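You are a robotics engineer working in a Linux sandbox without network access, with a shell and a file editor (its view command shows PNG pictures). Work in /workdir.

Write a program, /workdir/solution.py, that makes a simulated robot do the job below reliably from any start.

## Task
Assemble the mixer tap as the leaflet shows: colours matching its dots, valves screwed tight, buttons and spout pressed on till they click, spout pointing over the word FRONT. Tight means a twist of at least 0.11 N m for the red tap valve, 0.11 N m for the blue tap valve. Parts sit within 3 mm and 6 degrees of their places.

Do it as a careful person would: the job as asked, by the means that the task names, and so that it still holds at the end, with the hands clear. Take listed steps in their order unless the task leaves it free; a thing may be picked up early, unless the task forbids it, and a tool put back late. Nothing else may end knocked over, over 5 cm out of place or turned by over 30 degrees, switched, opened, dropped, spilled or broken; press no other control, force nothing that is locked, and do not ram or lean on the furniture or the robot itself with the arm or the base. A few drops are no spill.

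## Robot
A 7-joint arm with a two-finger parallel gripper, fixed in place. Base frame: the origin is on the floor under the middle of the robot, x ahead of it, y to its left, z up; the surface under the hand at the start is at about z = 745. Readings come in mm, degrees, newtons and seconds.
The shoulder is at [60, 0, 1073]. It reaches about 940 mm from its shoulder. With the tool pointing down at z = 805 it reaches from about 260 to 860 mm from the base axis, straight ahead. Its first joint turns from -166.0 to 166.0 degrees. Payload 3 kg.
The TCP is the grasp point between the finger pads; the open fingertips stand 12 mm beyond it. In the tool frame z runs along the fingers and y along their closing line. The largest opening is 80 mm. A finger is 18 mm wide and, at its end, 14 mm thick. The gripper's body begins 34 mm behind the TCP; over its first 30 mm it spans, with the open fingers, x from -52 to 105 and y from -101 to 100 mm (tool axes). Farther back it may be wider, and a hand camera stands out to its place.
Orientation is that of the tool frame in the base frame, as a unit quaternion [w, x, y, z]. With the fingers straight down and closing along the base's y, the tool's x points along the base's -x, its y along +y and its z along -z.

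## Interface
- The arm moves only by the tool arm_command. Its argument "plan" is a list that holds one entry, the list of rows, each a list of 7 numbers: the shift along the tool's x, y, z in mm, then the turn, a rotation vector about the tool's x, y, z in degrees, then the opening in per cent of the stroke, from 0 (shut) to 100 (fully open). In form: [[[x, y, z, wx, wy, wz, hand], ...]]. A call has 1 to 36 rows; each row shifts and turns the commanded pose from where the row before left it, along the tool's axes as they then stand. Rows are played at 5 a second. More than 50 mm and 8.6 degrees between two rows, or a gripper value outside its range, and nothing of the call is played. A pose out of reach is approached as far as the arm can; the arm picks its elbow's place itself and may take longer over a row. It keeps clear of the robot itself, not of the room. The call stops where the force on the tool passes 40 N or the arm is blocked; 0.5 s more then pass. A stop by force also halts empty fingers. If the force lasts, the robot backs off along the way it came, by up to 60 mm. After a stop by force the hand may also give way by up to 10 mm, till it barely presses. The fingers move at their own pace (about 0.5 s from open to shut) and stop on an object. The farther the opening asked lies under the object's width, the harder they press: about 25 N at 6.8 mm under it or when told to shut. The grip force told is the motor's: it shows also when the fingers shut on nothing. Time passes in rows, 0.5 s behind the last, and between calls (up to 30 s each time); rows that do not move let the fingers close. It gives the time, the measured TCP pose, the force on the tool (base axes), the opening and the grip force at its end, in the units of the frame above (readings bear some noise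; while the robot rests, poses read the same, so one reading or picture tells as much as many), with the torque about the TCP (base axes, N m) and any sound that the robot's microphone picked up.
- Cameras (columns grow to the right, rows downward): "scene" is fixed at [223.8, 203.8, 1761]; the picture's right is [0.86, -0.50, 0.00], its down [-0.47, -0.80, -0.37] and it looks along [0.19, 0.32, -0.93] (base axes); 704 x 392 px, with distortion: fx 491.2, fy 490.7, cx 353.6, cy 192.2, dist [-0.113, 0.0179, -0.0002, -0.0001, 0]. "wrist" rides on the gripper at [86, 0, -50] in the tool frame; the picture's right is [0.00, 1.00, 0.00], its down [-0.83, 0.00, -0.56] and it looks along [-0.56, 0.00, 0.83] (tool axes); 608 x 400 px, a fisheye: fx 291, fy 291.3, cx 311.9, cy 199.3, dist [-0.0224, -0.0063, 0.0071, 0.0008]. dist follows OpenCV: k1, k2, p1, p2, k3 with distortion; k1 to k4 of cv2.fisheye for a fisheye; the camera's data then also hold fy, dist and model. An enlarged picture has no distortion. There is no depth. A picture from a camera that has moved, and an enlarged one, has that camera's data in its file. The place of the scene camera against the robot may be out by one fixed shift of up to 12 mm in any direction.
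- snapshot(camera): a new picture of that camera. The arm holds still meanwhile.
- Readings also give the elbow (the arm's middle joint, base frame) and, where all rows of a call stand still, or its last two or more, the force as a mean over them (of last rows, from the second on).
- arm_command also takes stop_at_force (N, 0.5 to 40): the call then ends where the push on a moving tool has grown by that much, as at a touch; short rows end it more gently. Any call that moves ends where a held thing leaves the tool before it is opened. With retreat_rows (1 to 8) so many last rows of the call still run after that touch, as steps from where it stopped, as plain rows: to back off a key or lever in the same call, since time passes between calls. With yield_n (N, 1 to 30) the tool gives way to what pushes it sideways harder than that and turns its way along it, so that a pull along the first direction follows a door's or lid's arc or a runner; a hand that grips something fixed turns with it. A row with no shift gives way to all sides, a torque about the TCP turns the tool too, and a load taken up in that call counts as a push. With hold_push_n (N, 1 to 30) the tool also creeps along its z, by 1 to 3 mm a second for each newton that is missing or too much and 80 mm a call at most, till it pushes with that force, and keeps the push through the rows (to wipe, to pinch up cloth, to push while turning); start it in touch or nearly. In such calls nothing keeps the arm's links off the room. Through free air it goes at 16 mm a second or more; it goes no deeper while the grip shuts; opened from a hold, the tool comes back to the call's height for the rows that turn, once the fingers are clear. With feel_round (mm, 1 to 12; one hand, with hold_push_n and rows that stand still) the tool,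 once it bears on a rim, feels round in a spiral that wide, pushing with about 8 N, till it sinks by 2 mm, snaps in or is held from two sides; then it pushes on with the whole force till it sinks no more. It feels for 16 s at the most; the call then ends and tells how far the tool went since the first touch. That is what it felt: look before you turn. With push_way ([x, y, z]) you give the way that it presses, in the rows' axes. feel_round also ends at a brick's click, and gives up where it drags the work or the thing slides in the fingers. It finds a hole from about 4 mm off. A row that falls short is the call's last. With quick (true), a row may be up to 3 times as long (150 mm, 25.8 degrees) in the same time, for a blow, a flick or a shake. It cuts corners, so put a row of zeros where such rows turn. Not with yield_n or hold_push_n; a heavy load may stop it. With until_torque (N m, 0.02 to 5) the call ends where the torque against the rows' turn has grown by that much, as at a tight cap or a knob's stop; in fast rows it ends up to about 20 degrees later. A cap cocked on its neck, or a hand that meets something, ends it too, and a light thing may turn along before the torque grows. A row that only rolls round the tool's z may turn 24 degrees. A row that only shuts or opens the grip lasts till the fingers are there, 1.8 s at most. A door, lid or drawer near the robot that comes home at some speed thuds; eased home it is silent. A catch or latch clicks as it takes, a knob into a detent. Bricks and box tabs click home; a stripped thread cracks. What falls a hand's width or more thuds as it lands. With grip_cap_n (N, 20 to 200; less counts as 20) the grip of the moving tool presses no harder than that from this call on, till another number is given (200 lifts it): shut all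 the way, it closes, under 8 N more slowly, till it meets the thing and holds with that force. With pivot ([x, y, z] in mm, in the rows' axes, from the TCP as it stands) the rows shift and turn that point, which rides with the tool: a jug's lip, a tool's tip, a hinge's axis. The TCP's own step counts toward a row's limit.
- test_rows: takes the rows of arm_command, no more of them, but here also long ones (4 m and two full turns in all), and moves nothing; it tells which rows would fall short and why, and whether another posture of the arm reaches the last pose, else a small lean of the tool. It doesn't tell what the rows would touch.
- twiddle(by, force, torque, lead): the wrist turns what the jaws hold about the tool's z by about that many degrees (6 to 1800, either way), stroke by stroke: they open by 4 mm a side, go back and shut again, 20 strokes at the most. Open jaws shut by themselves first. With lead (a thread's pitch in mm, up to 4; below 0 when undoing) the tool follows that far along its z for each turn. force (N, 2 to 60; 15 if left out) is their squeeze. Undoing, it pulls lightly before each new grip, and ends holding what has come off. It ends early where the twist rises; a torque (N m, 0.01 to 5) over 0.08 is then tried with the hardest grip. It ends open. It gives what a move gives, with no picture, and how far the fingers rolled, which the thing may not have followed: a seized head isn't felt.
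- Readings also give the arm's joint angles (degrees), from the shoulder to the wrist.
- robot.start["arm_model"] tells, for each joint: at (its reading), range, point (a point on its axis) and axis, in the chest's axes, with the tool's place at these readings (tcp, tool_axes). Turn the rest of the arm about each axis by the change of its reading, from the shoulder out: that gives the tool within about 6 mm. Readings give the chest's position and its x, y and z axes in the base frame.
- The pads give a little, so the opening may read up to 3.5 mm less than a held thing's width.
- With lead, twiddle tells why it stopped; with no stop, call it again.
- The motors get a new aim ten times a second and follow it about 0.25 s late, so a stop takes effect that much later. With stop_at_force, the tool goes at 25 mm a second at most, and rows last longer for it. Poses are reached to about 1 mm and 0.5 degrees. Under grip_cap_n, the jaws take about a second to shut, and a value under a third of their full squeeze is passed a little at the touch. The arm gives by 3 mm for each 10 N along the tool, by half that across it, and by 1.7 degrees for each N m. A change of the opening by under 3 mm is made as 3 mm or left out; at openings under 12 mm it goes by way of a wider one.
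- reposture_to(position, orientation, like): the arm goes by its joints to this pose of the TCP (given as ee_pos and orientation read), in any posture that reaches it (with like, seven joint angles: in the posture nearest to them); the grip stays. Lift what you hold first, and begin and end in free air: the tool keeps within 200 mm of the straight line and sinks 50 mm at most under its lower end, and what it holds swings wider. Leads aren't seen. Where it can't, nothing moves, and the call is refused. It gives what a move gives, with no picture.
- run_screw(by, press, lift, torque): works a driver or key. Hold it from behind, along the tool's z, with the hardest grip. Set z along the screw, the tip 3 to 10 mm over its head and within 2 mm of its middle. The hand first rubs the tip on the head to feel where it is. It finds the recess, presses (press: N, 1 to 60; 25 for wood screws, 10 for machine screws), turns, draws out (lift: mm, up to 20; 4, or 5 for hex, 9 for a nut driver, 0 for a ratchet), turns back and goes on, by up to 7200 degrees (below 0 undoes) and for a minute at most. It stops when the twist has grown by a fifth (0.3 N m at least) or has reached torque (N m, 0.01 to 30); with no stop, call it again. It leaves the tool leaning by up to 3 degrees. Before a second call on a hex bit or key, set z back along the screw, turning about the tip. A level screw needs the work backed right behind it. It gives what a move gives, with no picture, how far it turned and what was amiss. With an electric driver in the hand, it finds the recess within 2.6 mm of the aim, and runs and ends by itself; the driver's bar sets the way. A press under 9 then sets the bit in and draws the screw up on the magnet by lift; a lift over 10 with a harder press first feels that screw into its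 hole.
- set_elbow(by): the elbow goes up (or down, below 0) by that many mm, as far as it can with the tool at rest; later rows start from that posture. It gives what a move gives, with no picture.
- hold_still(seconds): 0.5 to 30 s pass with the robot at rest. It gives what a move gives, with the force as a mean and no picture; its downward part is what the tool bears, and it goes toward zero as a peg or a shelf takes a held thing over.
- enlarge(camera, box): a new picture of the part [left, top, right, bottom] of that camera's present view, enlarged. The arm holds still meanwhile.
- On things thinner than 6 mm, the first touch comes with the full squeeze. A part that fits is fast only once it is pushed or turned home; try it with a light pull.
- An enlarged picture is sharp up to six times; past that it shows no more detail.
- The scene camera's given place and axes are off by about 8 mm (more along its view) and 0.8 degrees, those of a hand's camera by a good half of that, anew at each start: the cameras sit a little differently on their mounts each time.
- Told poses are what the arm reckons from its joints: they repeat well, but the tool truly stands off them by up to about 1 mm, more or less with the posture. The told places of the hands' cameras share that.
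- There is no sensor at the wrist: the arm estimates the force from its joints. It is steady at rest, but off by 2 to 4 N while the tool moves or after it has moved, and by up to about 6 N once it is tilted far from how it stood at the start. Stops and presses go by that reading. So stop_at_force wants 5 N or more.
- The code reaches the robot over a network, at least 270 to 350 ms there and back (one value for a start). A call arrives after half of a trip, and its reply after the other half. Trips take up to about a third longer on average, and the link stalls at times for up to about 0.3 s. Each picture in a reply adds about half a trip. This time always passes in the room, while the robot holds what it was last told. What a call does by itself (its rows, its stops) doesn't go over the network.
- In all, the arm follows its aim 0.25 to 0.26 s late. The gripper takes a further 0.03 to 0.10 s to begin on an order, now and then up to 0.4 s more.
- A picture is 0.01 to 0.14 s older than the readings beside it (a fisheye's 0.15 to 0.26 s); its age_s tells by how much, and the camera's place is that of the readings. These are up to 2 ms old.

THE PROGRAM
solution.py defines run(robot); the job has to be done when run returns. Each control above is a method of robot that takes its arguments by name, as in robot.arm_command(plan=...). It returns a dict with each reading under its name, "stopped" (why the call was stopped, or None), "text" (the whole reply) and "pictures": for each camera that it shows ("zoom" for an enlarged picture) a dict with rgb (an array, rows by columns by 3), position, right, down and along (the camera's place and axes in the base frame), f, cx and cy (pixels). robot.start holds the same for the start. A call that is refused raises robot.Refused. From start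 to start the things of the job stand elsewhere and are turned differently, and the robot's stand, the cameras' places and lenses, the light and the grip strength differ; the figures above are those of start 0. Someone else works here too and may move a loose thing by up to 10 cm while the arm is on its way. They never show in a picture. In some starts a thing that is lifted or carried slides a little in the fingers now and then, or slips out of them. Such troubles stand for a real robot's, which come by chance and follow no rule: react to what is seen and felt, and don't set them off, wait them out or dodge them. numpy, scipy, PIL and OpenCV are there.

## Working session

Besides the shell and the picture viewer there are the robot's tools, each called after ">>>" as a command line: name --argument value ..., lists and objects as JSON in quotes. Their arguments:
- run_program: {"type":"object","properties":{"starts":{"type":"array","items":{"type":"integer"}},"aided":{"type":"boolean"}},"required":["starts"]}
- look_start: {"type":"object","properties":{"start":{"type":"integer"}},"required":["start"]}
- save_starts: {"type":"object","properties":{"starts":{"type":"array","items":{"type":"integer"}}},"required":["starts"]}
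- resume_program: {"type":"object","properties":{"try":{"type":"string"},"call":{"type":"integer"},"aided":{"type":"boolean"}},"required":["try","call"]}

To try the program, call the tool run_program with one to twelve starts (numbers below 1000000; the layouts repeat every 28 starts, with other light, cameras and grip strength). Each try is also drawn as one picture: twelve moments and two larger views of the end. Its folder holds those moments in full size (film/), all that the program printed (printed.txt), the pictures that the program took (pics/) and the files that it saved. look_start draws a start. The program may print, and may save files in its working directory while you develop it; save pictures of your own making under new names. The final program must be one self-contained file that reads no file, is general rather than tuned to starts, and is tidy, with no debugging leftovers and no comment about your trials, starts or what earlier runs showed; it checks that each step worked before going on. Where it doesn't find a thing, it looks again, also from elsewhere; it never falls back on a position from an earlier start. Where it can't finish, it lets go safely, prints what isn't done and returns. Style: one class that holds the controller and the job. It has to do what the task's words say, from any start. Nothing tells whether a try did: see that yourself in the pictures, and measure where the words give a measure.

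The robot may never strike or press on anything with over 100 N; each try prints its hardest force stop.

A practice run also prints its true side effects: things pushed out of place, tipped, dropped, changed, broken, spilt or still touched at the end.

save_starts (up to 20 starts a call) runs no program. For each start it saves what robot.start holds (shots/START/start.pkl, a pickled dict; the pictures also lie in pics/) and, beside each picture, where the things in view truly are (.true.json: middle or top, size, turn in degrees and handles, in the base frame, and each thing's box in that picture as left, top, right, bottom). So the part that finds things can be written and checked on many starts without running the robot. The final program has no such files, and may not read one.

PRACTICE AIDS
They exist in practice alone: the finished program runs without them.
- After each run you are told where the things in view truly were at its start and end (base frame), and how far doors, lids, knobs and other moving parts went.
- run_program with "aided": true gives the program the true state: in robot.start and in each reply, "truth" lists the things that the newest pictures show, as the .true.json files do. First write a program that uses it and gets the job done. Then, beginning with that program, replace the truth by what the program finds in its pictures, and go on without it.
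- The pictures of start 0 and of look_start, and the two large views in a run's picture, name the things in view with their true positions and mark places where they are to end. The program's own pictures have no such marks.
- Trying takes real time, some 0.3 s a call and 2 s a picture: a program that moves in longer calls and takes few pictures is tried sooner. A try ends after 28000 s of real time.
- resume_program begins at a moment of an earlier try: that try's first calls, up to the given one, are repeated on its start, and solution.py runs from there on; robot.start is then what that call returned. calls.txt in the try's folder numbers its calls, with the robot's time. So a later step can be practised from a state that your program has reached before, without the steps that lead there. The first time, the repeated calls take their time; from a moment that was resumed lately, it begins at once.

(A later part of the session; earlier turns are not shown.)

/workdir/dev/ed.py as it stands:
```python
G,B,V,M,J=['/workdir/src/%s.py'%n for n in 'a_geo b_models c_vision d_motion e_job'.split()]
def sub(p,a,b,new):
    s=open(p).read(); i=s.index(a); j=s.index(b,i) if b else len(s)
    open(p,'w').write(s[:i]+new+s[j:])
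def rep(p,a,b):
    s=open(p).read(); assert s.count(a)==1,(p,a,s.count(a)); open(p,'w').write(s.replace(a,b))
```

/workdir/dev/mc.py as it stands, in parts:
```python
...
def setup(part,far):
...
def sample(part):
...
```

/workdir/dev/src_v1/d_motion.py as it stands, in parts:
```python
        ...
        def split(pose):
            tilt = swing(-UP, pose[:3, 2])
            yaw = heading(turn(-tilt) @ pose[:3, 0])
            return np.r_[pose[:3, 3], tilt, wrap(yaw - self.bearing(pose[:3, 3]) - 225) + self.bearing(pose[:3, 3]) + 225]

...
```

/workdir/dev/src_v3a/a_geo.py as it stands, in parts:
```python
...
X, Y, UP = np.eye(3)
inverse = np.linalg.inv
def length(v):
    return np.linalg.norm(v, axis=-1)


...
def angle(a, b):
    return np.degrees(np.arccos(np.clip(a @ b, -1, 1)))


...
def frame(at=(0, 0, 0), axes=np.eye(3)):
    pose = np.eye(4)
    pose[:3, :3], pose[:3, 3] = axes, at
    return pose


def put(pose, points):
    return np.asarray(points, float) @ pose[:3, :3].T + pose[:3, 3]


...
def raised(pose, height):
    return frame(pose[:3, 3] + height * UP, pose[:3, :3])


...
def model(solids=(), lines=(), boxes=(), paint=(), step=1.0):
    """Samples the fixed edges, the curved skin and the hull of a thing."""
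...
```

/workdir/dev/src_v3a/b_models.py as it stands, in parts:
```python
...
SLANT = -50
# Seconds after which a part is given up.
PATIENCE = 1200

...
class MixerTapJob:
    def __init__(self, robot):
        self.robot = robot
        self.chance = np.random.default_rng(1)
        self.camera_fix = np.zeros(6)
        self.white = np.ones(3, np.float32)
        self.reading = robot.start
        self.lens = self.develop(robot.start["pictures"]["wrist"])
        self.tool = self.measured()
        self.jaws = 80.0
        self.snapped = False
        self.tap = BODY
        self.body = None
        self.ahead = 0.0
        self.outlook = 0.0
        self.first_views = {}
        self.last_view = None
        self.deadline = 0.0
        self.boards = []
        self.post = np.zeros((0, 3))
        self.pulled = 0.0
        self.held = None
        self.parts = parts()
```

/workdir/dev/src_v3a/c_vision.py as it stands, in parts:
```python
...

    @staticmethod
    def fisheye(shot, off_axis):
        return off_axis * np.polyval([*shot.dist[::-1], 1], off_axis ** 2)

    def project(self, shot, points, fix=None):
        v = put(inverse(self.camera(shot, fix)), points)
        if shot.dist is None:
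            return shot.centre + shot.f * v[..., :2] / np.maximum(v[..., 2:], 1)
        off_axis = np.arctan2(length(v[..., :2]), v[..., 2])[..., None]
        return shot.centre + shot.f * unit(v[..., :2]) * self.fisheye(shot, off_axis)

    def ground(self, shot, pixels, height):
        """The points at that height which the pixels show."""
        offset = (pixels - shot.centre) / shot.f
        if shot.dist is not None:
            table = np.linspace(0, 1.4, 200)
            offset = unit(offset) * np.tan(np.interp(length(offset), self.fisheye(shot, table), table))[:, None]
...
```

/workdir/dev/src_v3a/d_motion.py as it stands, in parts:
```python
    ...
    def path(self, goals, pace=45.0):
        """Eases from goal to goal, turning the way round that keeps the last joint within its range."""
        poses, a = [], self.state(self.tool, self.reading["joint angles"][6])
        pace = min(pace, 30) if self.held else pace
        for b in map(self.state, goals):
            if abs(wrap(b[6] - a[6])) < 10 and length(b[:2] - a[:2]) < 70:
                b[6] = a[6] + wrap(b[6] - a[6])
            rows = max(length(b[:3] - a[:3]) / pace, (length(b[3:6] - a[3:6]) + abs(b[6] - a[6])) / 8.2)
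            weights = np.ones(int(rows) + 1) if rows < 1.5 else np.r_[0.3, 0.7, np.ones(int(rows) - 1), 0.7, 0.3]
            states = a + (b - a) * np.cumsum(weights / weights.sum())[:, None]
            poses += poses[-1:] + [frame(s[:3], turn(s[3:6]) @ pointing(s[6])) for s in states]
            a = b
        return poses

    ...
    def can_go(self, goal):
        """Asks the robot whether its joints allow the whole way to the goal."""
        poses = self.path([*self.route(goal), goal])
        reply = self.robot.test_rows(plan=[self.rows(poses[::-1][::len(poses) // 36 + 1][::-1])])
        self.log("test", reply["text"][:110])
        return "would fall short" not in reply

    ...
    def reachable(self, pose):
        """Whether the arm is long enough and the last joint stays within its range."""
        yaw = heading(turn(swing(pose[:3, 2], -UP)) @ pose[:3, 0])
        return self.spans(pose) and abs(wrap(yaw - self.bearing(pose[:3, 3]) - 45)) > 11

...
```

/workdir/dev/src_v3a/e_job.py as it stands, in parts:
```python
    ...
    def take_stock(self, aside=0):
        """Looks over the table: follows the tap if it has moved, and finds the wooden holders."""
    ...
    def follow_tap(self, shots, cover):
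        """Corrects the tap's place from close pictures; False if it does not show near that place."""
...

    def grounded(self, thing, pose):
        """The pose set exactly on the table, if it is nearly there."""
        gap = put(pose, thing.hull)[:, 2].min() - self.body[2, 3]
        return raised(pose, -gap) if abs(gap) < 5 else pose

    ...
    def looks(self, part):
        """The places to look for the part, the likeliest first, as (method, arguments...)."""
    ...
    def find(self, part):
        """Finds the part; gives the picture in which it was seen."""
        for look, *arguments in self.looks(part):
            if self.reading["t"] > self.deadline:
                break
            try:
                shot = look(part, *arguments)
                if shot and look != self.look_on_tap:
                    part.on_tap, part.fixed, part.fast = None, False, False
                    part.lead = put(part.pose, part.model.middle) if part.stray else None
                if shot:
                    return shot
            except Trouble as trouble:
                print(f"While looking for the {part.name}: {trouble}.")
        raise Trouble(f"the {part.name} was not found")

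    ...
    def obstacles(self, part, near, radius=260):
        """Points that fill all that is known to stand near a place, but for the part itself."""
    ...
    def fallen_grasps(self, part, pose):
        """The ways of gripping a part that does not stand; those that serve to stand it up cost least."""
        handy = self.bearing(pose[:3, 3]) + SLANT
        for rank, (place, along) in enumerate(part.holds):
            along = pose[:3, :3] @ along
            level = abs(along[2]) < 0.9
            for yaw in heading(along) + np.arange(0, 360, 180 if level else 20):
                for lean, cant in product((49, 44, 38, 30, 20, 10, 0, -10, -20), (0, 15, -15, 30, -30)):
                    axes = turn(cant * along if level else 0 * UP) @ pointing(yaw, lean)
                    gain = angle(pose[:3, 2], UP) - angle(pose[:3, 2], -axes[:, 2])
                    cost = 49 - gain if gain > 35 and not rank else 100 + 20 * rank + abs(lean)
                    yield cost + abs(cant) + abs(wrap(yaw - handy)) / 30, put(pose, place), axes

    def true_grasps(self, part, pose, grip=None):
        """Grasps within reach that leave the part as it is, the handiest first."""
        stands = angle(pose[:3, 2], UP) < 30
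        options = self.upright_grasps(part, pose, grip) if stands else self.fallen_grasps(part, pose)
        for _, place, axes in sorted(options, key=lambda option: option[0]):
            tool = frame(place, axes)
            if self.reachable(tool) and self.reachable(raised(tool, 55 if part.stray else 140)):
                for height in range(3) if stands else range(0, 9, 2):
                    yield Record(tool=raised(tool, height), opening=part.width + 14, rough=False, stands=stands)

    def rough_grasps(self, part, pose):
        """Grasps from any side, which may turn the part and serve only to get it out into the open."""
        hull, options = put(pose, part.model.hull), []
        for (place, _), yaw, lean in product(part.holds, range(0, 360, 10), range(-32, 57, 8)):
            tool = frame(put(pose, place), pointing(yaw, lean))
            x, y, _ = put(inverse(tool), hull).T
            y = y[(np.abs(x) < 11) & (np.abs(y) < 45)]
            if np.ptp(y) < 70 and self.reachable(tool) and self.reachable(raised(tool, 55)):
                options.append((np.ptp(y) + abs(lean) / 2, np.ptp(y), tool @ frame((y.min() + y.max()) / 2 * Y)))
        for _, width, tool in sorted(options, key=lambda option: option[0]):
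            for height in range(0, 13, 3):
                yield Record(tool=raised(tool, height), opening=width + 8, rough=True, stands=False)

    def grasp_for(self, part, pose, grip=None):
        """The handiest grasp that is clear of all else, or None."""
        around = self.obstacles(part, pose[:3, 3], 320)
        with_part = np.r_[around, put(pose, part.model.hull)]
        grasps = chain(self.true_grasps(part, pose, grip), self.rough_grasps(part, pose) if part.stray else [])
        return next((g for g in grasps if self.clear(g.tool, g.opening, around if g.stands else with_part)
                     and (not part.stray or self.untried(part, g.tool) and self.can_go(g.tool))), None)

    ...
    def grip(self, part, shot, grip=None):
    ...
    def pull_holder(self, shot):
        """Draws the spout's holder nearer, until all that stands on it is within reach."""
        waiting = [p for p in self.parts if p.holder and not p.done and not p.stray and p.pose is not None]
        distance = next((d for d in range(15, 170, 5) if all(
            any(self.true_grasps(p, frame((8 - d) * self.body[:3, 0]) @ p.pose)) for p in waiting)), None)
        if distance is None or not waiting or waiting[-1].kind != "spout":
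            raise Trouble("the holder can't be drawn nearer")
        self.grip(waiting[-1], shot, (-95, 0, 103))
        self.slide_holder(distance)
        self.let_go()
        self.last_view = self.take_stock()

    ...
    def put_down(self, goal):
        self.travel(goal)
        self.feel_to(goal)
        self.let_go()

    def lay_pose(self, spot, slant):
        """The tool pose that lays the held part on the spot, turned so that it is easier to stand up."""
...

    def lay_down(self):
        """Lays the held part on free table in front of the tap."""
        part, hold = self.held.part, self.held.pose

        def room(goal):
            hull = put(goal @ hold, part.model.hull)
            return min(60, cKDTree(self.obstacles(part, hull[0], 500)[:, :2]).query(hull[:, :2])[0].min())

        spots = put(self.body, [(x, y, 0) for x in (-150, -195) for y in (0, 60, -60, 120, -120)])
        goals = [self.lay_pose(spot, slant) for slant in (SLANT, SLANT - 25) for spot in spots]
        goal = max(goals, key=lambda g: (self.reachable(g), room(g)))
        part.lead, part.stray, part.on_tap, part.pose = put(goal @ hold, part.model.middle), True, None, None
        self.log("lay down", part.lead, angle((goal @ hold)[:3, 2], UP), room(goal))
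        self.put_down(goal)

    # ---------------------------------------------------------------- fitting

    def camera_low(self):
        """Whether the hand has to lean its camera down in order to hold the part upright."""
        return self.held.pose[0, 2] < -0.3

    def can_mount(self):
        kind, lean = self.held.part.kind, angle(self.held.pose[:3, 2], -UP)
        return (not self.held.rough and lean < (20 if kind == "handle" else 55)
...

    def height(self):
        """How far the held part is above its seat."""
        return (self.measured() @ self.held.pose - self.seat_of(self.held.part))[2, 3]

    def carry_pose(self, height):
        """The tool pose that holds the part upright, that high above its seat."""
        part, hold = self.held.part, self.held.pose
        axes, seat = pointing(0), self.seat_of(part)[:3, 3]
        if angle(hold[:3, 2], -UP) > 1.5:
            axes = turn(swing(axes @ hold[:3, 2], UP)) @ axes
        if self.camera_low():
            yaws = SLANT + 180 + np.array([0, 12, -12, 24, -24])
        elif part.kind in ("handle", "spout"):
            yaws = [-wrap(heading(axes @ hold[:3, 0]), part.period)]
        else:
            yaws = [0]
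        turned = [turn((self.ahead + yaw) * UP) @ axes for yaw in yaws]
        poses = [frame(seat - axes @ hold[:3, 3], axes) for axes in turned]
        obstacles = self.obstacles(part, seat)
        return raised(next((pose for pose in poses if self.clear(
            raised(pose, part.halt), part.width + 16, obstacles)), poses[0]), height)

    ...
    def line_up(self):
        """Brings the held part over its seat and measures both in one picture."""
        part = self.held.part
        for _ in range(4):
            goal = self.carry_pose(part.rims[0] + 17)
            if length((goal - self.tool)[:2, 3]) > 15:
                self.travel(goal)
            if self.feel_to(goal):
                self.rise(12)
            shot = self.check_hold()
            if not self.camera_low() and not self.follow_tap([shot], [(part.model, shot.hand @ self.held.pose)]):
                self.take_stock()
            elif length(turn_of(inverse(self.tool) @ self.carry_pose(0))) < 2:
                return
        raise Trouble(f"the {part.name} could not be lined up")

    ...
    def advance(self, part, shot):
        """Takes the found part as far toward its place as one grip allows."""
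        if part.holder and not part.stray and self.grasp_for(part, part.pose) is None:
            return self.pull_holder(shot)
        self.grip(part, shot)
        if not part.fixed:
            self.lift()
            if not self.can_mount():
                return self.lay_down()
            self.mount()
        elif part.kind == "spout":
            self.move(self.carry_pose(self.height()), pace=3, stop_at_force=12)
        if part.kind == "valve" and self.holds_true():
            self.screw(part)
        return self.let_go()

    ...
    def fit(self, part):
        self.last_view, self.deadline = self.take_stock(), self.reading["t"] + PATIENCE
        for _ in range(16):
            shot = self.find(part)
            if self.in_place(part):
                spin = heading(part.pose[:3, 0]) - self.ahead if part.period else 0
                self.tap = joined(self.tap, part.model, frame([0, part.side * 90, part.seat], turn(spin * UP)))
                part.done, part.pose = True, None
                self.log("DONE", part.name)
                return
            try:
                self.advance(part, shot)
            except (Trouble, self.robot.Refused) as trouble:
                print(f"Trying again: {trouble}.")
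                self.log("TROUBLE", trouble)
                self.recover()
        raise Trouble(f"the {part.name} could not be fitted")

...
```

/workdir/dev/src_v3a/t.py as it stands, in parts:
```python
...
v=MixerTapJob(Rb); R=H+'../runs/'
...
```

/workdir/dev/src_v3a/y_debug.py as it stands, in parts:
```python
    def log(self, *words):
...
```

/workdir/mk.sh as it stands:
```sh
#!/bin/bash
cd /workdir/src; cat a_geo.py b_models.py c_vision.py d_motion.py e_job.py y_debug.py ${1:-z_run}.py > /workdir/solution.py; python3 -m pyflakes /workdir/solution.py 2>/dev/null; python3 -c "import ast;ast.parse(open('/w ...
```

```bash
cd /workdir; cat dev/mc.py; grep -n "lay down" runs/025_*/log.txt | head -30;  grep -n "width" runs/025_*/log.txt | grep "21\.[0-9] lean [1-9]" | head -30
```

```text
exec(open('/workdir/src/t.py').read())
import sys
v.can_go=lambda g: True
rng=np.random.default_rng(int(sys.argv[2]) if len(sys.argv)>2 else 0)
def setup(part,far):
    sh=np.array([36,35,0])*far
    v.body=frame(np.array([537,403,745])+sh,turn(45*UP)); v.ahead=45; v.tap=BODY
    def board(at,yaw,size):
        half=np.r_[size,0]/2; return Record(surveyed=False,at=np.array(at)+sh,hull=put(frame(np.array(at)+sh,turn(yaw*UP)),lid(-half,half)),T=frame(np.array(at)+sh,turn(yaw*UP)),half=half)
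    v.boards=[board([265,707,771],-35,(160,190)),board([760,244,771],-45,(200,190))]
    home={"red valve":(264,635),"blue valve":(198,681),"red side's shroud":(301,689),"blue side's shroud":(235,734),"red side's handle":(750,170),"blue side's handle":(817,237),"red button":(269,784),"blue button":(335,738),"spout":(771,325)}
    before=True
    for p in v.parts:
        if p is part: before=False
        p.done=before; p.stray=p is part
        p.pose=None if before or p is part else frame(np.r_[home[p.name],771+p.rest]+sh,turn(45*UP))
        if before: v.tap=joined(v.tap,p.model,frame([0,p.side*90,p.seat]))
    v.post=put(frame(np.array([771,325,771])+sh,turn(45*UP)),ring(7,(-135,0,47),count=8))
def sample(part):
    th=part.model
    tilts={"valve":[99],"shroud":[0,180,93,93],"handle":[0],"button":[0,90,90],"spout":[92,-92]}[part.kind]
    while 1:
        rest=stance(th,rng.choice(tilts))
        where=rng.choice(["plate","near","behind","leaf","board"],p=[.25,.35,.15,.1,.15])
        if where=="plate": at=put(v.body,[rng.uniform(-52,52),rng.uniform(-135,135),12])
        elif where=="near": at=put(v.body,[rng.uniform(-110,0),rng.uniform(-200,200),0])
        elif where=="behind": at=put(v.body,[rng.uniform(0,130),rng.uniform(-200,200),0])
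        elif where=="leaf": at=put(v.body,[rng.uniform(150,168),rng.uniform(-120,250),0])
        else:
            b=v.boards[rng.integers(2)]; at=put(b.T,rng.uniform(-1,1,3)*b.half)
        yaw=rng.uniform(0,360)
        if where=="leaf" and part.kind in("shroud","button"): yaw=45+rng.choice([0,180])+rng.normal(0,10)
        pose=frame(at,turn(yaw*UP))@rest
        hull=put(pose,th.hull); part.pose=pose
        if inside(v.tap,put(inverse(v.body),hull+0.5*UP)).any(): continue
        if any((np.abs(put(inverse(b.T),hull)[:,:2])<b.half[:2]).all(1)[hull[:,2]<770].any() for b in v.boards): continue
        oth=[put(p.pose,p.model.hull) for p in v.parts if p is not part and p.pose is not None]
        if oth and cKDTree(np.concatenate(oth)).query(hull)[0].min()<4: continue
        return where,pose
from collections import Counter
for name in sys.argv[1].split(','):
    part=[p for p in v.parts if name in p.name][-1]; C=Counter(); bad=[]; t0=time.time()
    for k in range(int(sys.argv[3]) if len(sys.argv)>3 else 60):
        setup(part,k%2); where,pose=sample(part)
        g=v.grasp_for(part,pose)
        r='none' if g is None else 'rough' if g.rough else 'true'
        C[where,r]+=1
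        if g is None:
            L=inverse(v.body)@pose; bad.append((str(where),k%2,put(L,part.model.middle).round().tolist(),L[:3,2].round(1).tolist()))
    print(part.name,round(time.time()-t0),'s',' '.join('%s/%s:%d'%(a,b,n) for (a,b),n in sorted(C.items())))
    for b in bad[:12]: print('   ',b)
runs/025_start15/log.txt:44: 221.8 lay down [564.21, -144.65, 745.33] 88.23
runs/025_start3/log.txt:31: 166.6 lay down [466.44, 332.48, 745.69] 74.54
runs/025_start7/log.txt:39: 192.6 lay down [431.43, 296.74, 745.84] 64.85
runs/025_start7/log.txt:47: 282.7 lay down [431.43, 296.74, 745.84] 93.9
runs/025_start7/log.txt:89: 518.6 lay down [431.43, 296.74, 745.84] 93.43
runs/025_start7/log.txt:131: 759.9 lay down [431.43, 296.74, 745.84] 93.82
runs/025_start7/log.txt:139: 848.8 lay down [431.43, 296.74, 745.84] 94.49
runs/025_start7/log.txt:147: 929.6 lay down [431.43, 296.74, 745.84] 94.41
runs/025_start7/log.txt:155:1009.2 lay down [431.43, 296.74, 745.84] 94.9
runs/025_start8/log.txt:34: 159.6 lay down [361.11, 367.89, 745.47] 96.28
runs/025_start15/log.txt:58: 302.3 width 21.6 lean 49.0 yaw -99.3
runs/025_start3/log.txt:30: 163.3 width 21.4 lean 10.0 yaw -122.2
runs/025_start3/log.txt:38: 252.8 width 21.6 lean 49.0 yaw -50.03
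runs/025_start7/log.txt:54: 368.5 width 21.6 lean 49.0 yaw -56.0
runs/025_start7/log.txt:96: 609.6 width 21.6 lean 49.0 yaw -54.6
runs/025_start7/log.txt:162:1085.8 width 21.6 lean 49.0 yaw -56.23
runs/025_start8/log.txt:33: 156.3 width 21.6 lean 20.0 yaw -11.06
runs/025_start8/log.txt:41: 241.8 width 21.7 lean 49.0 yaw -45.76
```

```bash
cd /workdir; cat > /tmp/e.py <<'EOF'
exec(open('/workdir/dev/ed.py').read())
sub(J,'    def lay_down(self):','    # ---------------------------------------------------------------- fitting','''    def lay_down(self):
        """Lays the held part on free table in front of the tap, if possible where it can be stood up."""
        part, hold = self.held.part, self.held.pose
        part.stray, part.on_tap, part.pose = True, None, None
        others = cKDTree(self.obstacles(part, self.body[:3, 3], 700)[:, :2])

        def room(goal):
            gap = others.query(put(goal @ hold, part.model.hull)[:, :2])[0].min()
            return self.reachable(goal), min(60, gap) + self.chance.uniform(0, 10)

        def handy(goal):
            pose = self.grounded(part.model, frame(8 * self.body[:3, 0]) @ goal @ hold, 50)
            grasp = self.grasp_for(part, pose)
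            return grasp and self.can_mount(part, inverse(grasp.tool) @ pose, grasp.rough) and self.can_go(goal)

        spots = put(self.body, list(product((-150, -195, -150 - 0.6 * part.model.size), range(-120, 121, 60), [0])))
        goals = sorted((self.lay_pose(*way) for way in product(spots, (SLANT, SLANT - 25))), key=room, reverse=True)
        goal = next(filter(handy, goals[:20]), goals[0])
        part.lead = put(goal @ hold, part.model.middle)
        self.log("lay down", part.lead, angle((goal @ hold)[:3, 2], UP), room(goal), bool(handy(goal)))
        self.put_down(goal)

''')
sub(J,'    def camera_low(self):','    def height(self):','''    @staticmethod
    def camera_low(hold):
        """Whether the hand has to lean its camera down in order to hold the part upright."""
        return hold[0, 2] < -0.3

    def can_mount(self, part, hold, rough):
        return (not rough and angle(hold[:3, 2], -UP) < (20 if part.kind == "handle" else 55)
                and (part.kind in ("valve", "spout") or not self.camera_low(hold)))

    def holds_true(self):
        """Whether the hold is good for making the part fast; a valve has to turn about the tool's axis."""
        part, hold = self.held.part, self.held.pose
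        return not self.camera_low(hold) and (part.kind != "valve" or (
            angle(hold[:3, 2], -UP) < 2.5 and length(hold[:2, 3]) < 1.8 and hold[2, 3] < part.grip[2] + 6))

''')
rep(J,'        if self.camera_low():\n            yaws','        if self.camera_low(hold):\n            yaws')
rep(J,'''            if not self.camera_low() and not self.follow_tap([shot], [(part.model, shot.hand @ self.held.pose)]):''',
'''            hold = self.held.pose
            if not self.camera_low(hold) and not self.follow_tap([shot], [(part.model, shot.hand @ hold)]):''')
rep(J,'if not self.can_mount():','if not self.can_mount(part, self.held.pose, self.held.rough):')
rep(J,'def grounded(self, thing, pose):','def grounded(self, thing, pose, within=5):')
rep(J,'if abs(gap) < 5 else pose','if abs(gap) < within else pose')
rep(J,'''        for look, *arguments in self.looks(part):
            if self.reading["t"] > self.deadline:''','''        deadline = self.reading["t"] + PATIENCE
        for look, *arguments in self.looks(part):
            if self.reading["t"] > deadline:''')
rep(J,'self.last_view, self.deadline = self.take_stock(), self.reading["t"] + PATIENCE','self.last_view = self.take_stock()')
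rep(B,'        self.deadline = 0.0\n','')
rep(B,'# Seconds after which a part is given up.\nPATIENCE = 1200','# Seconds after which the search for a part is given up.\nPATIENCE = 1000')
EOF
python3 /tmp/e.py; ./mk.sh z_dbg; python3 dev/lint.py
cat > dev/lay.py <<'EOF'
src=open('/workdir/dev/mc.py').read(); exec(src[:src.index('from collections')])
v.log=lambda *a: None
from collections import Counter
for name in sys.argv[1].split(','):
    part=[p for p in v.parts if name in p.name][-1]; C=Counter(); t0=time.time()
    for k in range(int(sys.argv[3])):
        setup(part,k%2); v.held=None; where,pose=sample(part)
        g=v.grasp_for(part,pose)
        if g is None: C['none']+=1; continue
        hold=inverse(g.tool)@pose
        if v.can_mount(part,hold,g.rough): C['direct']+=1; continue
        v.held=Record(part=part,pose=hold,origin=pose,width=part.width,rough=g.rough); v.tool=raised(g.tool,26)
        v.reading={'opening':part.width,'joint angles':[0]*6+[-45],'t':0}
        out=[]; v.put_down=out.append; v.lay_down(); v.held=None
        p2=v.grounded(part.model,out[0]@hold,50); part.pose=p2
        g2=v.grasp_for(part,p2)
        ok=g2 is not None and v.can_mount(part,inverse(g2.tool)@p2,g2.rough)
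        C['laid',bool(ok),round(angle(pose[:3,2],UP)/30)*30,round(angle(p2[:3,2],UP)/30)*30]+=1
    print(part.name,round(time.time()-t0),dict(C))
EOF
cd src; time python3 ../dev/lay.py spout,valve,shroud,handle,button 0 30
```

```text
unknown self. set()
unused methods set()
unused attrs set()
undefined set()
unused top set()
long lines [1530, 1534, 1548, 1549]
spout 3 {('laid', True, 90, 90): 22, 'direct': 8}
blue valve 18 {('laid', True, 90, 90): 28, 'direct': 2}
blue side's shroud 14 {('laid', False, 180, 120): 3, ('laid', True, 90, 30): 3, ('laid', False, 90, 90): 10, 'direct': 8, ('laid', False, 180, 180): 4, 'none': 2}
blue side's handle 10 {'direct': 19, ('laid', True, 0, 0): 9, 'none': 2}
blue button 31 {('laid', True, 90, 30): 5, ('laid', False, 90, 90): 14, 'none': 5, 'direct': 4, ('laid', True, 0, 0): 2}
real	1m15.839s
user	1m15.060s
sys	0m0.160s
```

```bash
cd /workdir; cat > /tmp/e.py <<'EOF'
exec(open('/workdir/dev/ed.py').read())
old=open('/workdir/dev/src_v3a/e_job.py').read()
sub(J,'    @staticmethod\n    def camera_low(hold):','    def height(self):',old[old.index('    def camera_low(self):'):old.index('    def height(self):')])
rep(J,'        if self.camera_low(hold):\n            yaws','        if self.camera_low():\n            yaws')
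rep(J,'''            hold = self.held.pose
            if not self.camera_low(hold) and not self.follow_tap([shot], [(part.model, shot.hand @ hold)]):''','''            if not self.camera_low() and not self.follow_tap([shot], [(part.model, shot.hand @ self.held.pose)]):''')
rep(J,'if not self.can_mount(part, self.held.pose, self.held.rough):','if not self.can_mount():')
rep(J,'''            pose = self.grounded(part.model, frame(8 * self.body[:3, 0]) @ goal @ hold, 50)
            grasp = self.grasp_for(part, pose)
            return grasp and self.can_mount(part, inverse(grasp.tool) @ pose, grasp.rough) and self.can_go(goal)
''','''            grasp = self.grasp_for(part, self.grounded(part.model, frame(8 * self.body[:3, 0]) @ goal @ hold, 50))
            return grasp and grasp.rights and self.can_go(goal)
''')
rep(J,'''        for _, place, axes in sorted(options, key=lambda option: option[0]):
            tool = frame(place, axes)''','''        for cost, place, axes in sorted(options, key=lambda option: option[0]):
            tool = frame(place, axes)''')
rep(J,'''                    yield Record(tool=raised(tool, height), opening=part.width + 14, rough=False, stands=stands)''',
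'''                    yield Record(tool=raised(tool, height), opening=part.width + 14, rough=False, stands=stands,
                                 rights=stands or cost < 100)''')
rep(J,'opening=width + 8, rough=True, stands=False)','opening=width + 8, rough=True, stands=False, rights=False)')
rep(J,'those that serve to stand it up cost least."""','those that serve to right it cost under 100."""')
EOF
python3 /tmp/e.py; ./mk.sh z_dbg; python3 dev/lint.py
sed -i 's/if v.can_mount(part,hold,g.rough): C/v.held=Record(part=part,pose=hold,origin=pose,width=part.width,rough=g.rough)\n        if v.can_mount(): C/; s/ok=g2 is not None and .*/ok=g2 is not None and g2.rights/' dev/lay.py
cd src; time python3 ../dev/lay.py spout,valve,shroud,handle,button 0 30
```

```text
unknown self. set()
unused methods set()
unused attrs set()
undefined set()
unused top set()
long lines [1529, 1533, 1547, 1548]
spout 3 {('laid', True, 90, 90): 22, 'direct': 8}
blue valve 17 {('laid', True, 90, 90): 28, 'direct': 2}
blue side's shroud 9 {('laid', True, 180, 120): 3, ('laid', True, 90, 30): 3, ('laid', True, 90, 90): 10, 'direct': 8, ('laid', True, 180, 180): 4, 'none': 2}
blue side's handle 9 {'direct': 19, ('laid', True, 0, 0): 9, 'none': 2}
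blue button 25 {('laid', True, 90, 30): 5, ('laid', True, 90, 90): 14, 'none': 5, 'direct': 4, ('laid', True, 0, 0): 2}
real	1m3.473s
user	1m3.475s
sys	0m0.064s
```

>>> run_program --starts '[104,105,106,107,108,109,110,111]'

```text
start 104: the program ran to its end; ended at 1746 s after 568 calls; force stops 1, the hardest at 40 N; side effects: none; picture: runs/029_start104/film.png
truly, at the start (base frame, mm): tap shroud middle [256.0, 752.0, 784.0], turned -20.0 degrees; cross handle middle [714.0, 205.0, 781.0], turned -45.0 degrees; tap shroud middle [181.0, 779.0, 784.0], turned -20.0 degrees; cross handle middle [781.0, 272.0, 781.0], turned -45.0 degrees; red tap valve middle [235.0, 691.0, 788.0], turned -20.0 degrees; red index button middle [201.0, 835.0, 778.0], turned -20.0 degrees; blue tap valve middle [159.0, 718.0, 788.0], turned -20.0 degrees; blue index button middle [276.0, 809.0, 778.0], turned -20.0 degrees; tap spout middle [689.0, 314.0, 819.0], turned -45.0 degrees; tap body middle [502.0, 438.0, 780.0], turned -45.0 degrees
truly, at the end (base frame, mm): tap shroud middle [566.0, 374.0, 820.0], turned -48.0 degrees; cross handle middle [438.0, 502.0, 842.0], turned 46.0 degrees; tap shroud middle [439.0, 501.0, 820.0], turned -61.0 degrees; cross handle middle [566.0, 374.0, 842.0], turned 44.0 degrees; red index button middle [439.0, 502.0, 858.0], turned 11.0 degrees; blue index button middle [566.0, 375.0, 858.0], turned -112.0 degrees; tap spout middle [455.0, 391.0, 862.0], turned -45.0 degrees; tap body middle [502.0, 438.0, 780.0], turned -45.0 degrees; mixer tap leaflet middle [677.0, 664.0, 878.0], turned -45.0 degrees; spout holder middle [725.0, 279.0, 781.0], turned -45.0 degrees
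truly, parts that move: vice handle turns from 0 (shut) to 4900 (open) degrees: 0 at the start, 0 to 0 on the way, 0 at the end; vice jaw slides from -2 (shut) to 55 (open) mm: -2 at the start, -2 to -2 on the way, -2 at the end
Trying again: the blue valve slipped out of the fingers.
Trying again: the blue valve slipped out of the fingers.
Trying again: the blue valve slipped out of the fingers.
Trying again: the blue side's shroud slipped out of the fingers.
Trying again: the red button is not where it was seen.
Trying again: the blue button slipped out of the fingers.
Trying again: the spout slipped out of the fingers.
The tap is assembled.

start 105: the program ran to its end; ended at 887 s after 280 calls; force stops 0; side effects: none; picture: runs/029_start105/film.png
truly, at the start (base frame, mm): tap shroud middle [342.0, 706.0, 784.0], turned -46.0 degrees; cross handle middle [785.0, 205.0, 781.0], turned -45.0 degrees; tap shroud middle [287.0, 764.0, 784.0], turned -46.0 degrees; cross handle middle [852.0, 272.0, 781.0], turned -45.0 degrees; red tap valve middle [295.0, 661.0, 788.0], turned -46.0 degrees; red index button middle [330.0, 805.0, 778.0], turned -46.0 degrees; blue tap valve middle [240.0, 719.0, 788.0], turned -46.0 degrees; blue index button middle [385.0, 748.0, 778.0], turned -46.0 degrees; tap spout middle [759.0, 314.0, 819.0], turned -45.0 degrees
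truly, at the end (base frame, mm): tap shroud middle [509.0, 502.0, 820.0], turned -69.0 degrees; cross handle middle [509.0, 502.0, 842.0], turned 45.0 degrees; tap shroud middle [636.0, 374.0, 820.0], turned -75.0 degrees; cross handle middle [636.0, 375.0, 842.0], turned 45.0 degrees; red index button middle [509.0, 502.0, 858.0], turned -73.0 degrees; blue index button middle [636.0, 375.0, 858.0], turned -68.0 degrees; tap spout middle [526.0, 391.0, 862.0], turned -45.0 degrees; tap body middle [573.0, 438.0, 780.0], turned -45.0 degrees; mixer tap leaflet middle [744.0, 646.0, 878.0], turned -46.0 degrees; spout holder middle [787.0, 282.0, 781.0], turned -51.0 degrees
truly, parts that move: vice handle turns from 0 (shut) to 4900 (open) degrees: 0 at the start, 0 to 0 on the way, 0 at the end; vice jaw slides from -2 (shut) to 55 (open) mm: -2 at the start, -2 to -2 on the way, -2 at the end
The tap is assembled.

start 106: the program ran to its end; ended at 1245 s after 410 calls; force stops 0; side effects: none; picture: runs/029_start106/film.png
truly, at the start (base frame, mm): tap shroud middle [352.0, 667.0, 784.0], turned -40.0 degrees; cross handle middle [820.0, 170.0, 781.0], turned -45.0 degrees; tap shroud middle [291.0, 718.0, 784.0], turned -40.0 degrees; cross handle middle [887.0, 237.0, 781.0], turned -45.0 degrees; red tap valve middle [310.0, 617.0, 788.0], turned -40.0 degrees; red index button middle [330.0, 764.0, 778.0], turned -40.0 degrees; blue tap valve middle [249.0, 669.0, 788.0], turned -40.0 degrees; blue index button middle [391.0, 712.0, 778.0], turned -40.0 degrees; tap spout middle [795.0, 278.0, 819.0], turned -45.0 degrees
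truly, at the end (base frame, mm): tap shroud middle [544.0, 467.0, 820.0], turned -62.0 degrees; cross handle middle [545.0, 467.0, 842.0], turned 45.0 degrees; tap shroud middle [672.0, 340.0, 820.0], turned -47.0 degrees; cross handle middle [671.0, 339.0, 842.0], turned 45.0 degrees; red index button middle [545.0, 467.0, 858.0], turned -64.0 degrees; blue index button middle [672.0, 339.0, 858.0], turned -60.0 degrees; tap spout middle [561.0, 356.0, 862.0], turned -45.0 degrees; tap body middle [608.0, 403.0, 780.0], turned -45.0 degrees; mixer tap leaflet middle [830.0, 566.0, 878.0], turned -46.0 degrees; spout holder middle [811.0, 240.0, 781.0], turned -54.0 degrees
truly, parts that move: vice handle turns from 0 (shut) to 4900 (open) degrees: 0 at the start, 0 to 0 on the way, 0 at the end; vice jaw slides from -2 (shut) to 55 (open) mm: -2 at the start, -2 to -2 on the way, -2 at the end
Trying again: the blue valve slipped out of the fingers.
Trying again: the blue side's shroud slipped out of the fingers.
Trying again: the hand can't get at the blue side's shroud.
Trying again: the red side's handle slipped out of the fingers.
The tap is assembled.

start 107: the program ran to its end; ended at 898 s after 286 calls; force stops 0; side effects: none; picture: runs/029_start107/film.png
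truly, at the start (base frame, mm): tap shroud middle [352.0, 602.0, 784.0], turned -40.0 degrees; cross handle middle [820.0, 99.0, 781.0], turned -45.0 degrees; tap shroud middle [291.0, 654.0, 784.0], turned -40.0 degrees; cross handle middle [887.0, 166.0, 781.0], turned -45.0 degrees; red tap valve middle [309.0, 553.0, 788.0], turned -40.0 degrees; red index button middle [330.0, 700.0, 778.0], turned -40.0 degrees; blue tap valve middle [249.0, 605.0, 788.0], turned -40.0 degrees; blue index button middle [391.0, 648.0, 778.0], turned -40.0 degrees; tap spout middle [795.0, 208.0, 819.0], turned -45.0 degrees; valve holder middle [318.0, 624.0, 758.0], turned -40.0 degrees
truly, at the end (base frame, mm): tap shroud middle [544.0, 395.0, 820.0], turned -60.0 degrees; cross handle middle [544.0, 395.0, 842.0], turned 45.0 degrees; tap shroud middle [671.0, 268.0, 820.0], turned -66.0 degrees; cross handle middle [672.0, 269.0, 842.0], turned 45.0 degrees; red index button middle [544.0, 396.0, 858.0], turned -62.0 degrees; blue index button middle [672.0, 269.0, 858.0], turned -59.0 degrees; tap spout middle [561.0, 285.0, 862.0], turned -45.0 degrees; tap body middle [608.0, 332.0, 780.0], turned -45.0 degrees; spout holder middle [819.0, 176.0, 781.0], turned -53.0 degrees; mixer tap leaflet middle [821.0, 528.0, 878.0], turned -37.0 degrees
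truly, parts that move: vice handle turns from 0 (shut) to 4900 (open) degrees: 0 at the start, 0 to 0 on the way, 0 at the end; vice jaw slides from -2 (shut) to 55 (open) mm: -2 at the start, -2 to -2 on the way, -2 at the end
The tap is assembled.

start 108: the program ran to its end; ended at 894 s after 282 calls; force stops 0; side effects: none; picture: runs/029_start108/film.png
truly, at the start (base frame, mm): tap shroud middle [338.0, 707.0, 784.0], turned -39.0 degrees; cross handle middle [785.0, 205.0, 781.0], turned -45.0 degrees; tap shroud middle [275.0, 757.0, 784.0], turned -39.0 degrees; cross handle middle [852.0, 272.0, 781.0], turned -45.0 degrees; red tap valve middle [297.0, 656.0, 788.0], turned -39.0 degrees; red index button middle [313.0, 804.0, 778.0], turned -39.0 degrees; blue tap valve middle [235.0, 706.0, 788.0], turned -39.0 degrees; blue index button middle [375.0, 754.0, 778.0], turned -39.0 degrees; tap spout middle [759.0, 314.0, 819.0], turned -45.0 degrees; tap body middle [573.0, 438.0, 780.0], turned -45.0 degrees
truly, at the end (base frame, mm): tap shroud middle [637.0, 374.0, 820.0], turned -62.0 degrees; cross handle middle [509.0, 502.0, 842.0], turned 45.0 degrees; tap shroud middle [509.0, 502.0, 820.0], turned -68.0 degrees; cross handle middle [636.0, 374.0, 842.0], turned 45.0 degrees; red index button middle [509.0, 502.0, 858.0], turned -64.0 degrees; blue index button middle [636.0, 375.0, 858.0], turned -61.0 degrees; tap spout middle [526.0, 392.0, 862.0], turned -45.0 degrees; tap body middle [573.0, 438.0, 780.0], turned -45.0 degrees; spout holder middle [788.0, 283.0, 781.0], turned -51.0 degrees; mixer tap leaflet middle [692.0, 711.0, 878.0], turned -46.0 degrees
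truly, parts that move: vice handle turns from 0 (shut) to 4900 (open) degrees: 0 at the start, 0 to 0 on the way, 0 at the end; vice jaw slides from -2 (shut) to 55 (open) mm: -2 at the start, -2 to -2 on the way, -2 at the end
The tap is assembled.

start 109: the program ran to its end; ended at 859 s after 283 calls; force stops 0; side effects: none; picture: runs/029_start109/film.png
truly, at the start (base frame, mm): tap shroud middle [331.0, 635.0, 784.0], turned -53.0 degrees; cross handle middle [785.0, 134.0, 781.0], turned -45.0 degrees; tap shroud middle [283.0, 700.0, 784.0], turned -53.0 degrees; cross handle middle [852.0, 202.0, 781.0], turned -45.0 degrees; red tap valve middle [279.0, 597.0, 788.0], turned -53.0 degrees; red index button middle [331.0, 735.0, 778.0], turned -53.0 degrees; blue tap valve middle [231.0, 661.0, 788.0], turned -53.0 degrees; blue index button middle [379.0, 671.0, 778.0], turned -53.0 degrees; tap spout middle [759.0, 243.0, 819.0], turned -45.0 degrees; tap body middle [573.0, 368.0, 780.0], turned -45.0 degrees
truly, at the end (base frame, mm): tap shroud middle [508.0, 431.0, 820.0], turned -76.0 degrees; cross handle middle [509.0, 431.0, 842.0], turned 44.0 degrees; tap shroud middle [636.0, 303.0, 820.0], turned -81.0 degrees; cross handle middle [637.0, 304.0, 842.0], turned 45.0 degrees; red index button middle [509.0, 431.0, 858.0], turned -81.0 degrees; blue index button middle [636.0, 304.0, 858.0], turned -73.0 degrees; tap spout middle [526.0, 321.0, 862.0], turned -45.0 degrees; tap body middle [573.0, 368.0, 780.0], turned -45.0 degrees; spout holder middle [790.0, 211.0, 781.0], turned -49.0 degrees; mixer tap leaflet middle [696.0, 637.0, 878.0], turned -43.0 degrees
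truly, parts that move: vice handle turns from 0 (shut) to 4900 (open) degrees: 0 at the start, 0 to 0 on the way, 0 at the end; vice jaw slides from -2 (shut) to 55 (open) mm: -2 at the start, -2 to -2 on the way, -2 at the end
The tap is assembled.

start 110: the program ran to its end; ended at 811 s after 273 calls; force stops 0; side effects: none; picture: runs/029_start110/film.png
truly, at the start (base frame, mm): tap shroud middle [262.0, 693.0, 784.0], turned -45.0 degrees; cross handle middle [714.0, 205.0, 781.0], turned -45.0 degrees; tap shroud middle [205.0, 749.0, 784.0], turned -45.0 degrees; cross handle middle [781.0, 272.0, 781.0], turned -45.0 degrees; red tap valve middle [216.0, 647.0, 788.0], turned -45.0 degrees; red index button middle [248.0, 792.0, 778.0], turned -45.0 degrees; blue tap valve middle [159.0, 704.0, 788.0], turned -45.0 degrees; blue index button middle [304.0, 735.0, 778.0], turned -45.0 degrees; tap spout middle [689.0, 314.0, 819.0], turned -45.0 degrees
truly, at the end (base frame, mm): tap shroud middle [439.0, 502.0, 820.0], turned -74.0 degrees; cross handle middle [438.0, 502.0, 842.0], turned 45.0 degrees; tap shroud middle [565.0, 375.0, 820.0], turned -79.0 degrees; cross handle middle [566.0, 375.0, 842.0], turned 45.0 degrees; red index button middle [439.0, 502.0, 858.0], turned -77.0 degrees; blue index button middle [566.0, 375.0, 858.0], turned -71.0 degrees; tap spout middle [455.0, 392.0, 862.0], turned -45.0 degrees; tap body middle [502.0, 438.0, 780.0], turned -45.0 degrees; mixer tap leaflet middle [691.0, 625.0, 878.0], turned -42.0 degrees; spout holder middle [725.0, 279.0, 781.0], turned -45.0 degrees
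truly, parts that move: vice handle turns from 0 (shut) to 4900 (open) degrees: 0 at the start, 0 to 0 on the way, 0 at the end; vice jaw slides from -2 (shut) to 55 (open) mm: -2 at the start, -2 to -2 on the way, -2 at the end
The tap is assembled.

start 111: the program ran to its end; ended at 875 s after 284 calls; force stops 0; side effects: none; picture: runs/029_start111/film.png
truly, at the start (base frame, mm): tap shroud middle [244.0, 736.0, 784.0], turned -45.0 degrees; cross handle middle [679.0, 240.0, 781.0], turned -45.0 degrees; tap shroud middle [187.0, 792.0, 784.0], turned -45.0 degrees; cross handle middle [746.0, 307.0, 781.0], turned -45.0 degrees; red tap valve middle [198.0, 690.0, 788.0], turned -45.0 degrees; red index button middle [229.0, 835.0, 778.0], turned -45.0 degrees; blue tap valve middle [141.0, 746.0, 788.0], turned -45.0 degrees; blue index button middle [286.0, 779.0, 778.0], turned -45.0 degrees; tap spout middle [653.0, 349.0, 819.0], turned -45.0 degrees; valve holder middle [212.0, 761.0, 758.0], turned -45.0 degrees
truly, at the end (base frame, mm): tap shroud middle [530.0, 410.0, 820.0], turned -75.0 degrees; cross handle middle [403.0, 537.0, 842.0], turned 45.0 degrees; tap shroud middle [403.0, 538.0, 820.0], turned -84.0 degrees; cross handle middle [531.0, 410.0, 842.0], turned 45.0 degrees; red index button middle [403.0, 537.0, 858.0], turned -78.0 degrees; blue index button middle [530.0, 410.0, 858.0], turned -73.0 degrees; tap spout middle [420.0, 426.0, 862.0], turned -45.0 degrees; tap body middle [467.0, 474.0, 780.0], turned -45.0 degrees; mixer tap leaflet middle [619.0, 717.0, 878.0], turned -43.0 degrees; spout holder middle [689.0, 314.0, 781.0], turned -45.0 degrees
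truly, parts that move: vice handle turns from 0 (shut) to 4900 (open) degrees: 0 at the start, 0 to 0 on the way, 0 at the end; vice jaw slides from -2 (shut) to 55 (open) mm: -2 at the start, -2 to -2 on the way, -2 at the end
Trying again: the red valve slipped out of the fingers.
The tap is assembled.
```

```bash
cd /workdir; cp -r src dev/src_v3b; grep -n "!!\|TROUBLE\|DONE\|lay down\|width" runs/029_start104/log.txt | grep -v "heard: *click\|heard: *snap" | cut -c1-230
```

```text
19:  78.0 width 18.3 lean 0.0 yaw -34.36 
27:       !! 182.3 twiddle stopped: the twist at the wrist rose to the torque asked for [439.0, 503.2, 828.0] [1.4, 0.5, -0.8] 29.4 [48.8, 33.6, 4.4, 109.3, -5.0, 36.9, 16.3]
31: 194.2 DONE red valve 207 MB
40: 228.8 width 18.3 lean 0.0 yaw -34.11 
41:       !! 235.7 arm_command stopped in row 19: the held thing left the tool; the commanded pose is now the measured one [179.5, 557.8, 821.9] [0.8, 0.0, 0.6] 0.0 [55.4, 29.0, 21.6, 122.0, -19.1, 32.2, -107.4]
42: 235.7 TROUBLE the blue valve slipped out of the fingers
58: 291.9 width 20.7 lean 0.0 yaw -122.72 
63: 295.2 lay down [451.64, 218.56, 755.69] 98.49 [np.True_, 68.86] True
70: 348.7 width 21.3 lean 49.0 yaw -89.95 
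71:       !! 350.6 arm_command stopped in row 5: the held thing left the tool; the commanded pose is now the measured one [454.2, 218.0, 786.0] [2.0, -0.9, -0.2] 0.0 [108.1, 50.4, -59.0, 144.3, -21.9, 17.4, -56.8]
72: 350.6 TROUBLE the blue valve slipped out of the fingers
79: 404.0 width 18.6 lean 49.0 yaw -91.69 
80:       !! 413.0 arm_command stopped in row 19: the held thing left the tool; the commanded pose is now the measured one [494.8, 279.6, 838.5] [2.1, -1.9, -0.2] 0.0 [98.9, 35.8, -58.1, 137.2, -49.9, 19.4, 15.0]
81: 413.0 TROUBLE the blue valve slipped out of the fingers
90: 495.3 width 16.8 lean 0.0 yaw 74.98 rough
95: 498.6 lay down [396.45, 333.09, 755.78] 98.17 [np.True_, 65.25] True
102: 556.9 width 21.0 lean 49.0 yaw -87.82 
114: 609.5 width 18.3 lean 0.0 yaw -82.24 
115:       !! 683.4 twiddle stopped: the twist at the wrist rose to the torque asked for [565.6, 375.4, 826.2] [1.9, -0.9, -1.3] 29.7 [36.2, 34.0, 0.4, 108.5, -0.7, 38.2, 19.1]
119: 696.1 DONE blue valve 207 MB
127: 728.2 width 32.7 lean 0.0 yaw 36.18 
140: 779.4 DONE red side's shroud 207 MB
148: 809.2 width 33.0 lean 0.0 yaw 30.38 
149:       !! 818.6 arm_command stopped in row 33: the held thing left the tool; the commanded pose is now the measured one [435.5, 294.9, 846.9] [2.1, 0.7, -0.2] 0.0 [34.2, 12.5, 3.7, 141.6, -2.0, 26.3, -185.1]
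150: 818.6 TROUBLE the blue side's shroud slipped out of the fingers
160: 862.0 width 33.3 lean 0.0 yaw -0.48 
170: 890.4 DONE blue side's shroud 207 MB
177: 931.6 width 57.3 lean 0.0 yaw -89.94 
186: 961.2 DONE red side's handle 207 MB
193:1003.3 width 57.3 lean 0.0 yaw -89.89 
202:1033.7 DONE blue side's handle 207 MB
208:1059.7 TROUBLE the red button is not where it was seen
219:1143.8 width 19.8 lean 49.0 yaw 113.46 
224:1147.0 lay down [345.24, 366.13, 758.71] 109.0 [np.True_, 63.16] True
231:1200.3 width 19.8 lean 38.0 yaw 137.96 
236:1203.5 lay down [472.57, 238.9, 756.57] 89.91 [np.True_, 61.82] True
243:1260.9 width 20.4 lean 49.0 yaw -64.39 
254:1264.2 lay down [279.9, 385.62, 759.24] 19.06 [np.True_, 66.35] True
261:1318.4 width 20.1 lean 0.0 yaw 15.68 
274:1348.2 DONE red button 207 MB
280:1378.1 width 20.1 lean 15.0 yaw 30.05 
281:       !! 1387.5 arm_command stopped in row 31: the held thing left the tool; the commanded pose is now the measured one [352.0, 383.3, 813.0] [1.8, 0.1, 0.5] 0.0 [51.9, 18.4, 2.1, 148.4, 7.9, -1.1, -190.4]
282:1387.5 TROUBLE the blue button slipped out of the fingers
292:1430.1 width 20.1 lean 49.0 yaw -127.84 
297:1433.4 lay down [311.64, 417.67, 759.24] 19.23 [np.True_, 66.6] True
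298:       !! 1444.6 arm_command stopped in row 10: the force on the tool passed its limit at 40 N (the readings are from after the stop); the commanded pose is no [317.8, 415.7, 767.4] [1.8, 0.1, -0.1] 15.0 [13.9, 35.5, 36.5, 132
305:1485.0 width 20.1 lean 0.0 yaw 14.8 
319:1515.7 DONE blue button 207 MB
325:1554.0 width 21.3 lean 0.0 yaw -0.16 
326:       !! 1562.3 arm_command stopped in row 27: the held thing left the tool; the commanded pose is now the measured one [405.5, 329.6, 906.9] [1.1, 0.0, -0.8] 0.0 [23.7, 4.1, 19.7, 141.4, -2.5, 34.9, -179.0]
327:1562.3 TROUBLE the spout slipped out of the fingers
337:1645.6 width 21.6 lean 49.0 yaw -84.42 
349:1701.2 width 21.3 lean 0.0 yaw -141.12 
366:1739.2 DONE spout 207 MB
```

```bash
cd /workdir; grep -n "!!\|TROUBLE\|DONE\|lay down\|width" runs/029_start106/log.txt | grep -v "heard: *click\|heard: *snap" | cut -c1-230; echo;  grep -n "!!\|TROUBLE\|DONE\|lay down\|width" runs/029_start111/log.txt | head -12| cut -c1-230
```

```text
19:  77.3 width 18.3 lean 0.0 yaw -55.57 
26:       !! 167.4 twiddle stopped: the twist at the wrist rose to the torque asked for [544.4, 466.8, 828.2] [-0.4, 0.6, 0.8] 29.5 [29.5, 41.1, 16.2, 97.5, -15.6, 43.7, -48.1]
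30: 177.9 DONE red valve 207 MB
39: 213.3 width 18.3 lean 0.0 yaw -54.99 
40:       !! 221.9 arm_command stopped in row 28: the held thing left the tool; the commanded pose is now the measured one [480.2, 327.3, 823.5] [0.1, -1.1, 0.8] 0.0 [15.9, 23.8, 20.5, 130.2, -16.7, 28.2, -159.8]
41: 221.9 TROUBLE the blue valve slipped out of the fingers
51: 281.1 width 21.1 lean 49.0 yaw 70.05 
63: 332.8 width 18.3 lean 0.0 yaw -83.85 
64:       !! 407.3 twiddle stopped: the twist at the wrist rose to the torque asked for [671.5, 339.4, 828.5] [0.4, -1.1, -0.3] 29.7 [23.1, 44.1, 7.1, 90.2, -7.0, 46.2, -44.5]
68: 418.4 DONE blue valve 207 MB
76: 449.8 width 32.3 lean 0.0 yaw 21.52 
86: 478.3 DONE red side's shroud 207 MB
94: 508.9 width 32.9 lean 0.0 yaw 27.36 
95:       !! 518.6 arm_command stopped in row 34: the held thing left the tool; the commanded pose is now the measured one [560.7, 244.1, 851.4] [-0.5, -0.1, 0.3] 0.0 [19.4, 21.6, 6.4, 125.8, -4.2, 32.9, -192.9]
96: 518.6 TROUBLE the blue side's shroud slipped out of the fingers
106: 574.7 TROUBLE the hand can't get at the blue side's shroud
124: 647.9 width 33.0 lean 0.0 yaw -18.55 
134: 676.0 DONE blue side's shroud 207 MB
141: 721.2 width 57.4 lean 0.0 yaw -90.3 
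142:       !! 731.6 arm_command stopped in row 36: the held thing left the tool; the commanded pose is now the measured one [525.8, 446.3, 896.3] [0.4, 0.1, -0.7] 0.0 [8.9, 35.7, 39.0, 104.1, -28.1, 50.4, -163.8]
143: 731.6 TROUBLE the red side's handle slipped out of the fingers
155: 798.0 width 40.7 lean 0.0 yaw -4.88 rough
177: 801.3 lay down [384.92, 351.13, 758.28] 22.55 [np.True_, 64.65] False
184: 870.9 width 57.4 lean 0.0 yaw -80.01 
193: 896.7 DONE red side's handle 207 MB
200: 936.6 width 21.3 lean 0.0 yaw -0.09 
208: 990.5 width 57.4 lean 0.0 yaw -87.74 
217:1018.9 DONE blue side's handle 207 MB
224:1050.0 width 20.0 lean 6.0 yaw 25.73 
238:1081.0 DONE red button 207 MB
244:1114.4 width 19.9 lean 0.0 yaw 20.27 
261:1153.8 DONE blue button 207 MB
267:1192.6 width 21.3 lean 0.0 yaw 0.15 
286:1237.5 DONE spout 207 MB

19:  78.4 width 18.4 lean 0.0 yaw -59.97 
20:  80.6 TROUBLE the red valve slipped out of the fingers
28: 110.7 width 18.4 lean 0.0 yaw -55.2 
35:       !! 201.0 twiddle stopped: the twist at the wrist rose to the torque asked for [403.3, 537.1, 828.9] [-0.1, 0.5, 0.4] 29.6 [43.6, 35.7, 14.7, 106.6, -13.9, 39.7, -35.0]
39: 211.7 DONE red valve 207 MB
48: 247.1 width 20.9 lean 0.0 yaw -29.51 
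55:       !! 336.3 twiddle stopped: the twist at the wrist rose to the torque asked for [530.3, 409.4, 827.9] [0.5, 1.1, 0.2] 33.3 [27.3, 33.7, 14.1, 110.4, -12.6, 37.4, -24.4]
59: 347.6 DONE blue valve 207 MB
67: 380.0 width 33.0 lean 6.0 yaw 35.82 
77: 409.8 DONE red side's shroud 207 MB
85: 440.7 width 33.2 lean 0.0 yaw 30.93 
95: 474.7 DONE blue side's shroud 207 MB
```

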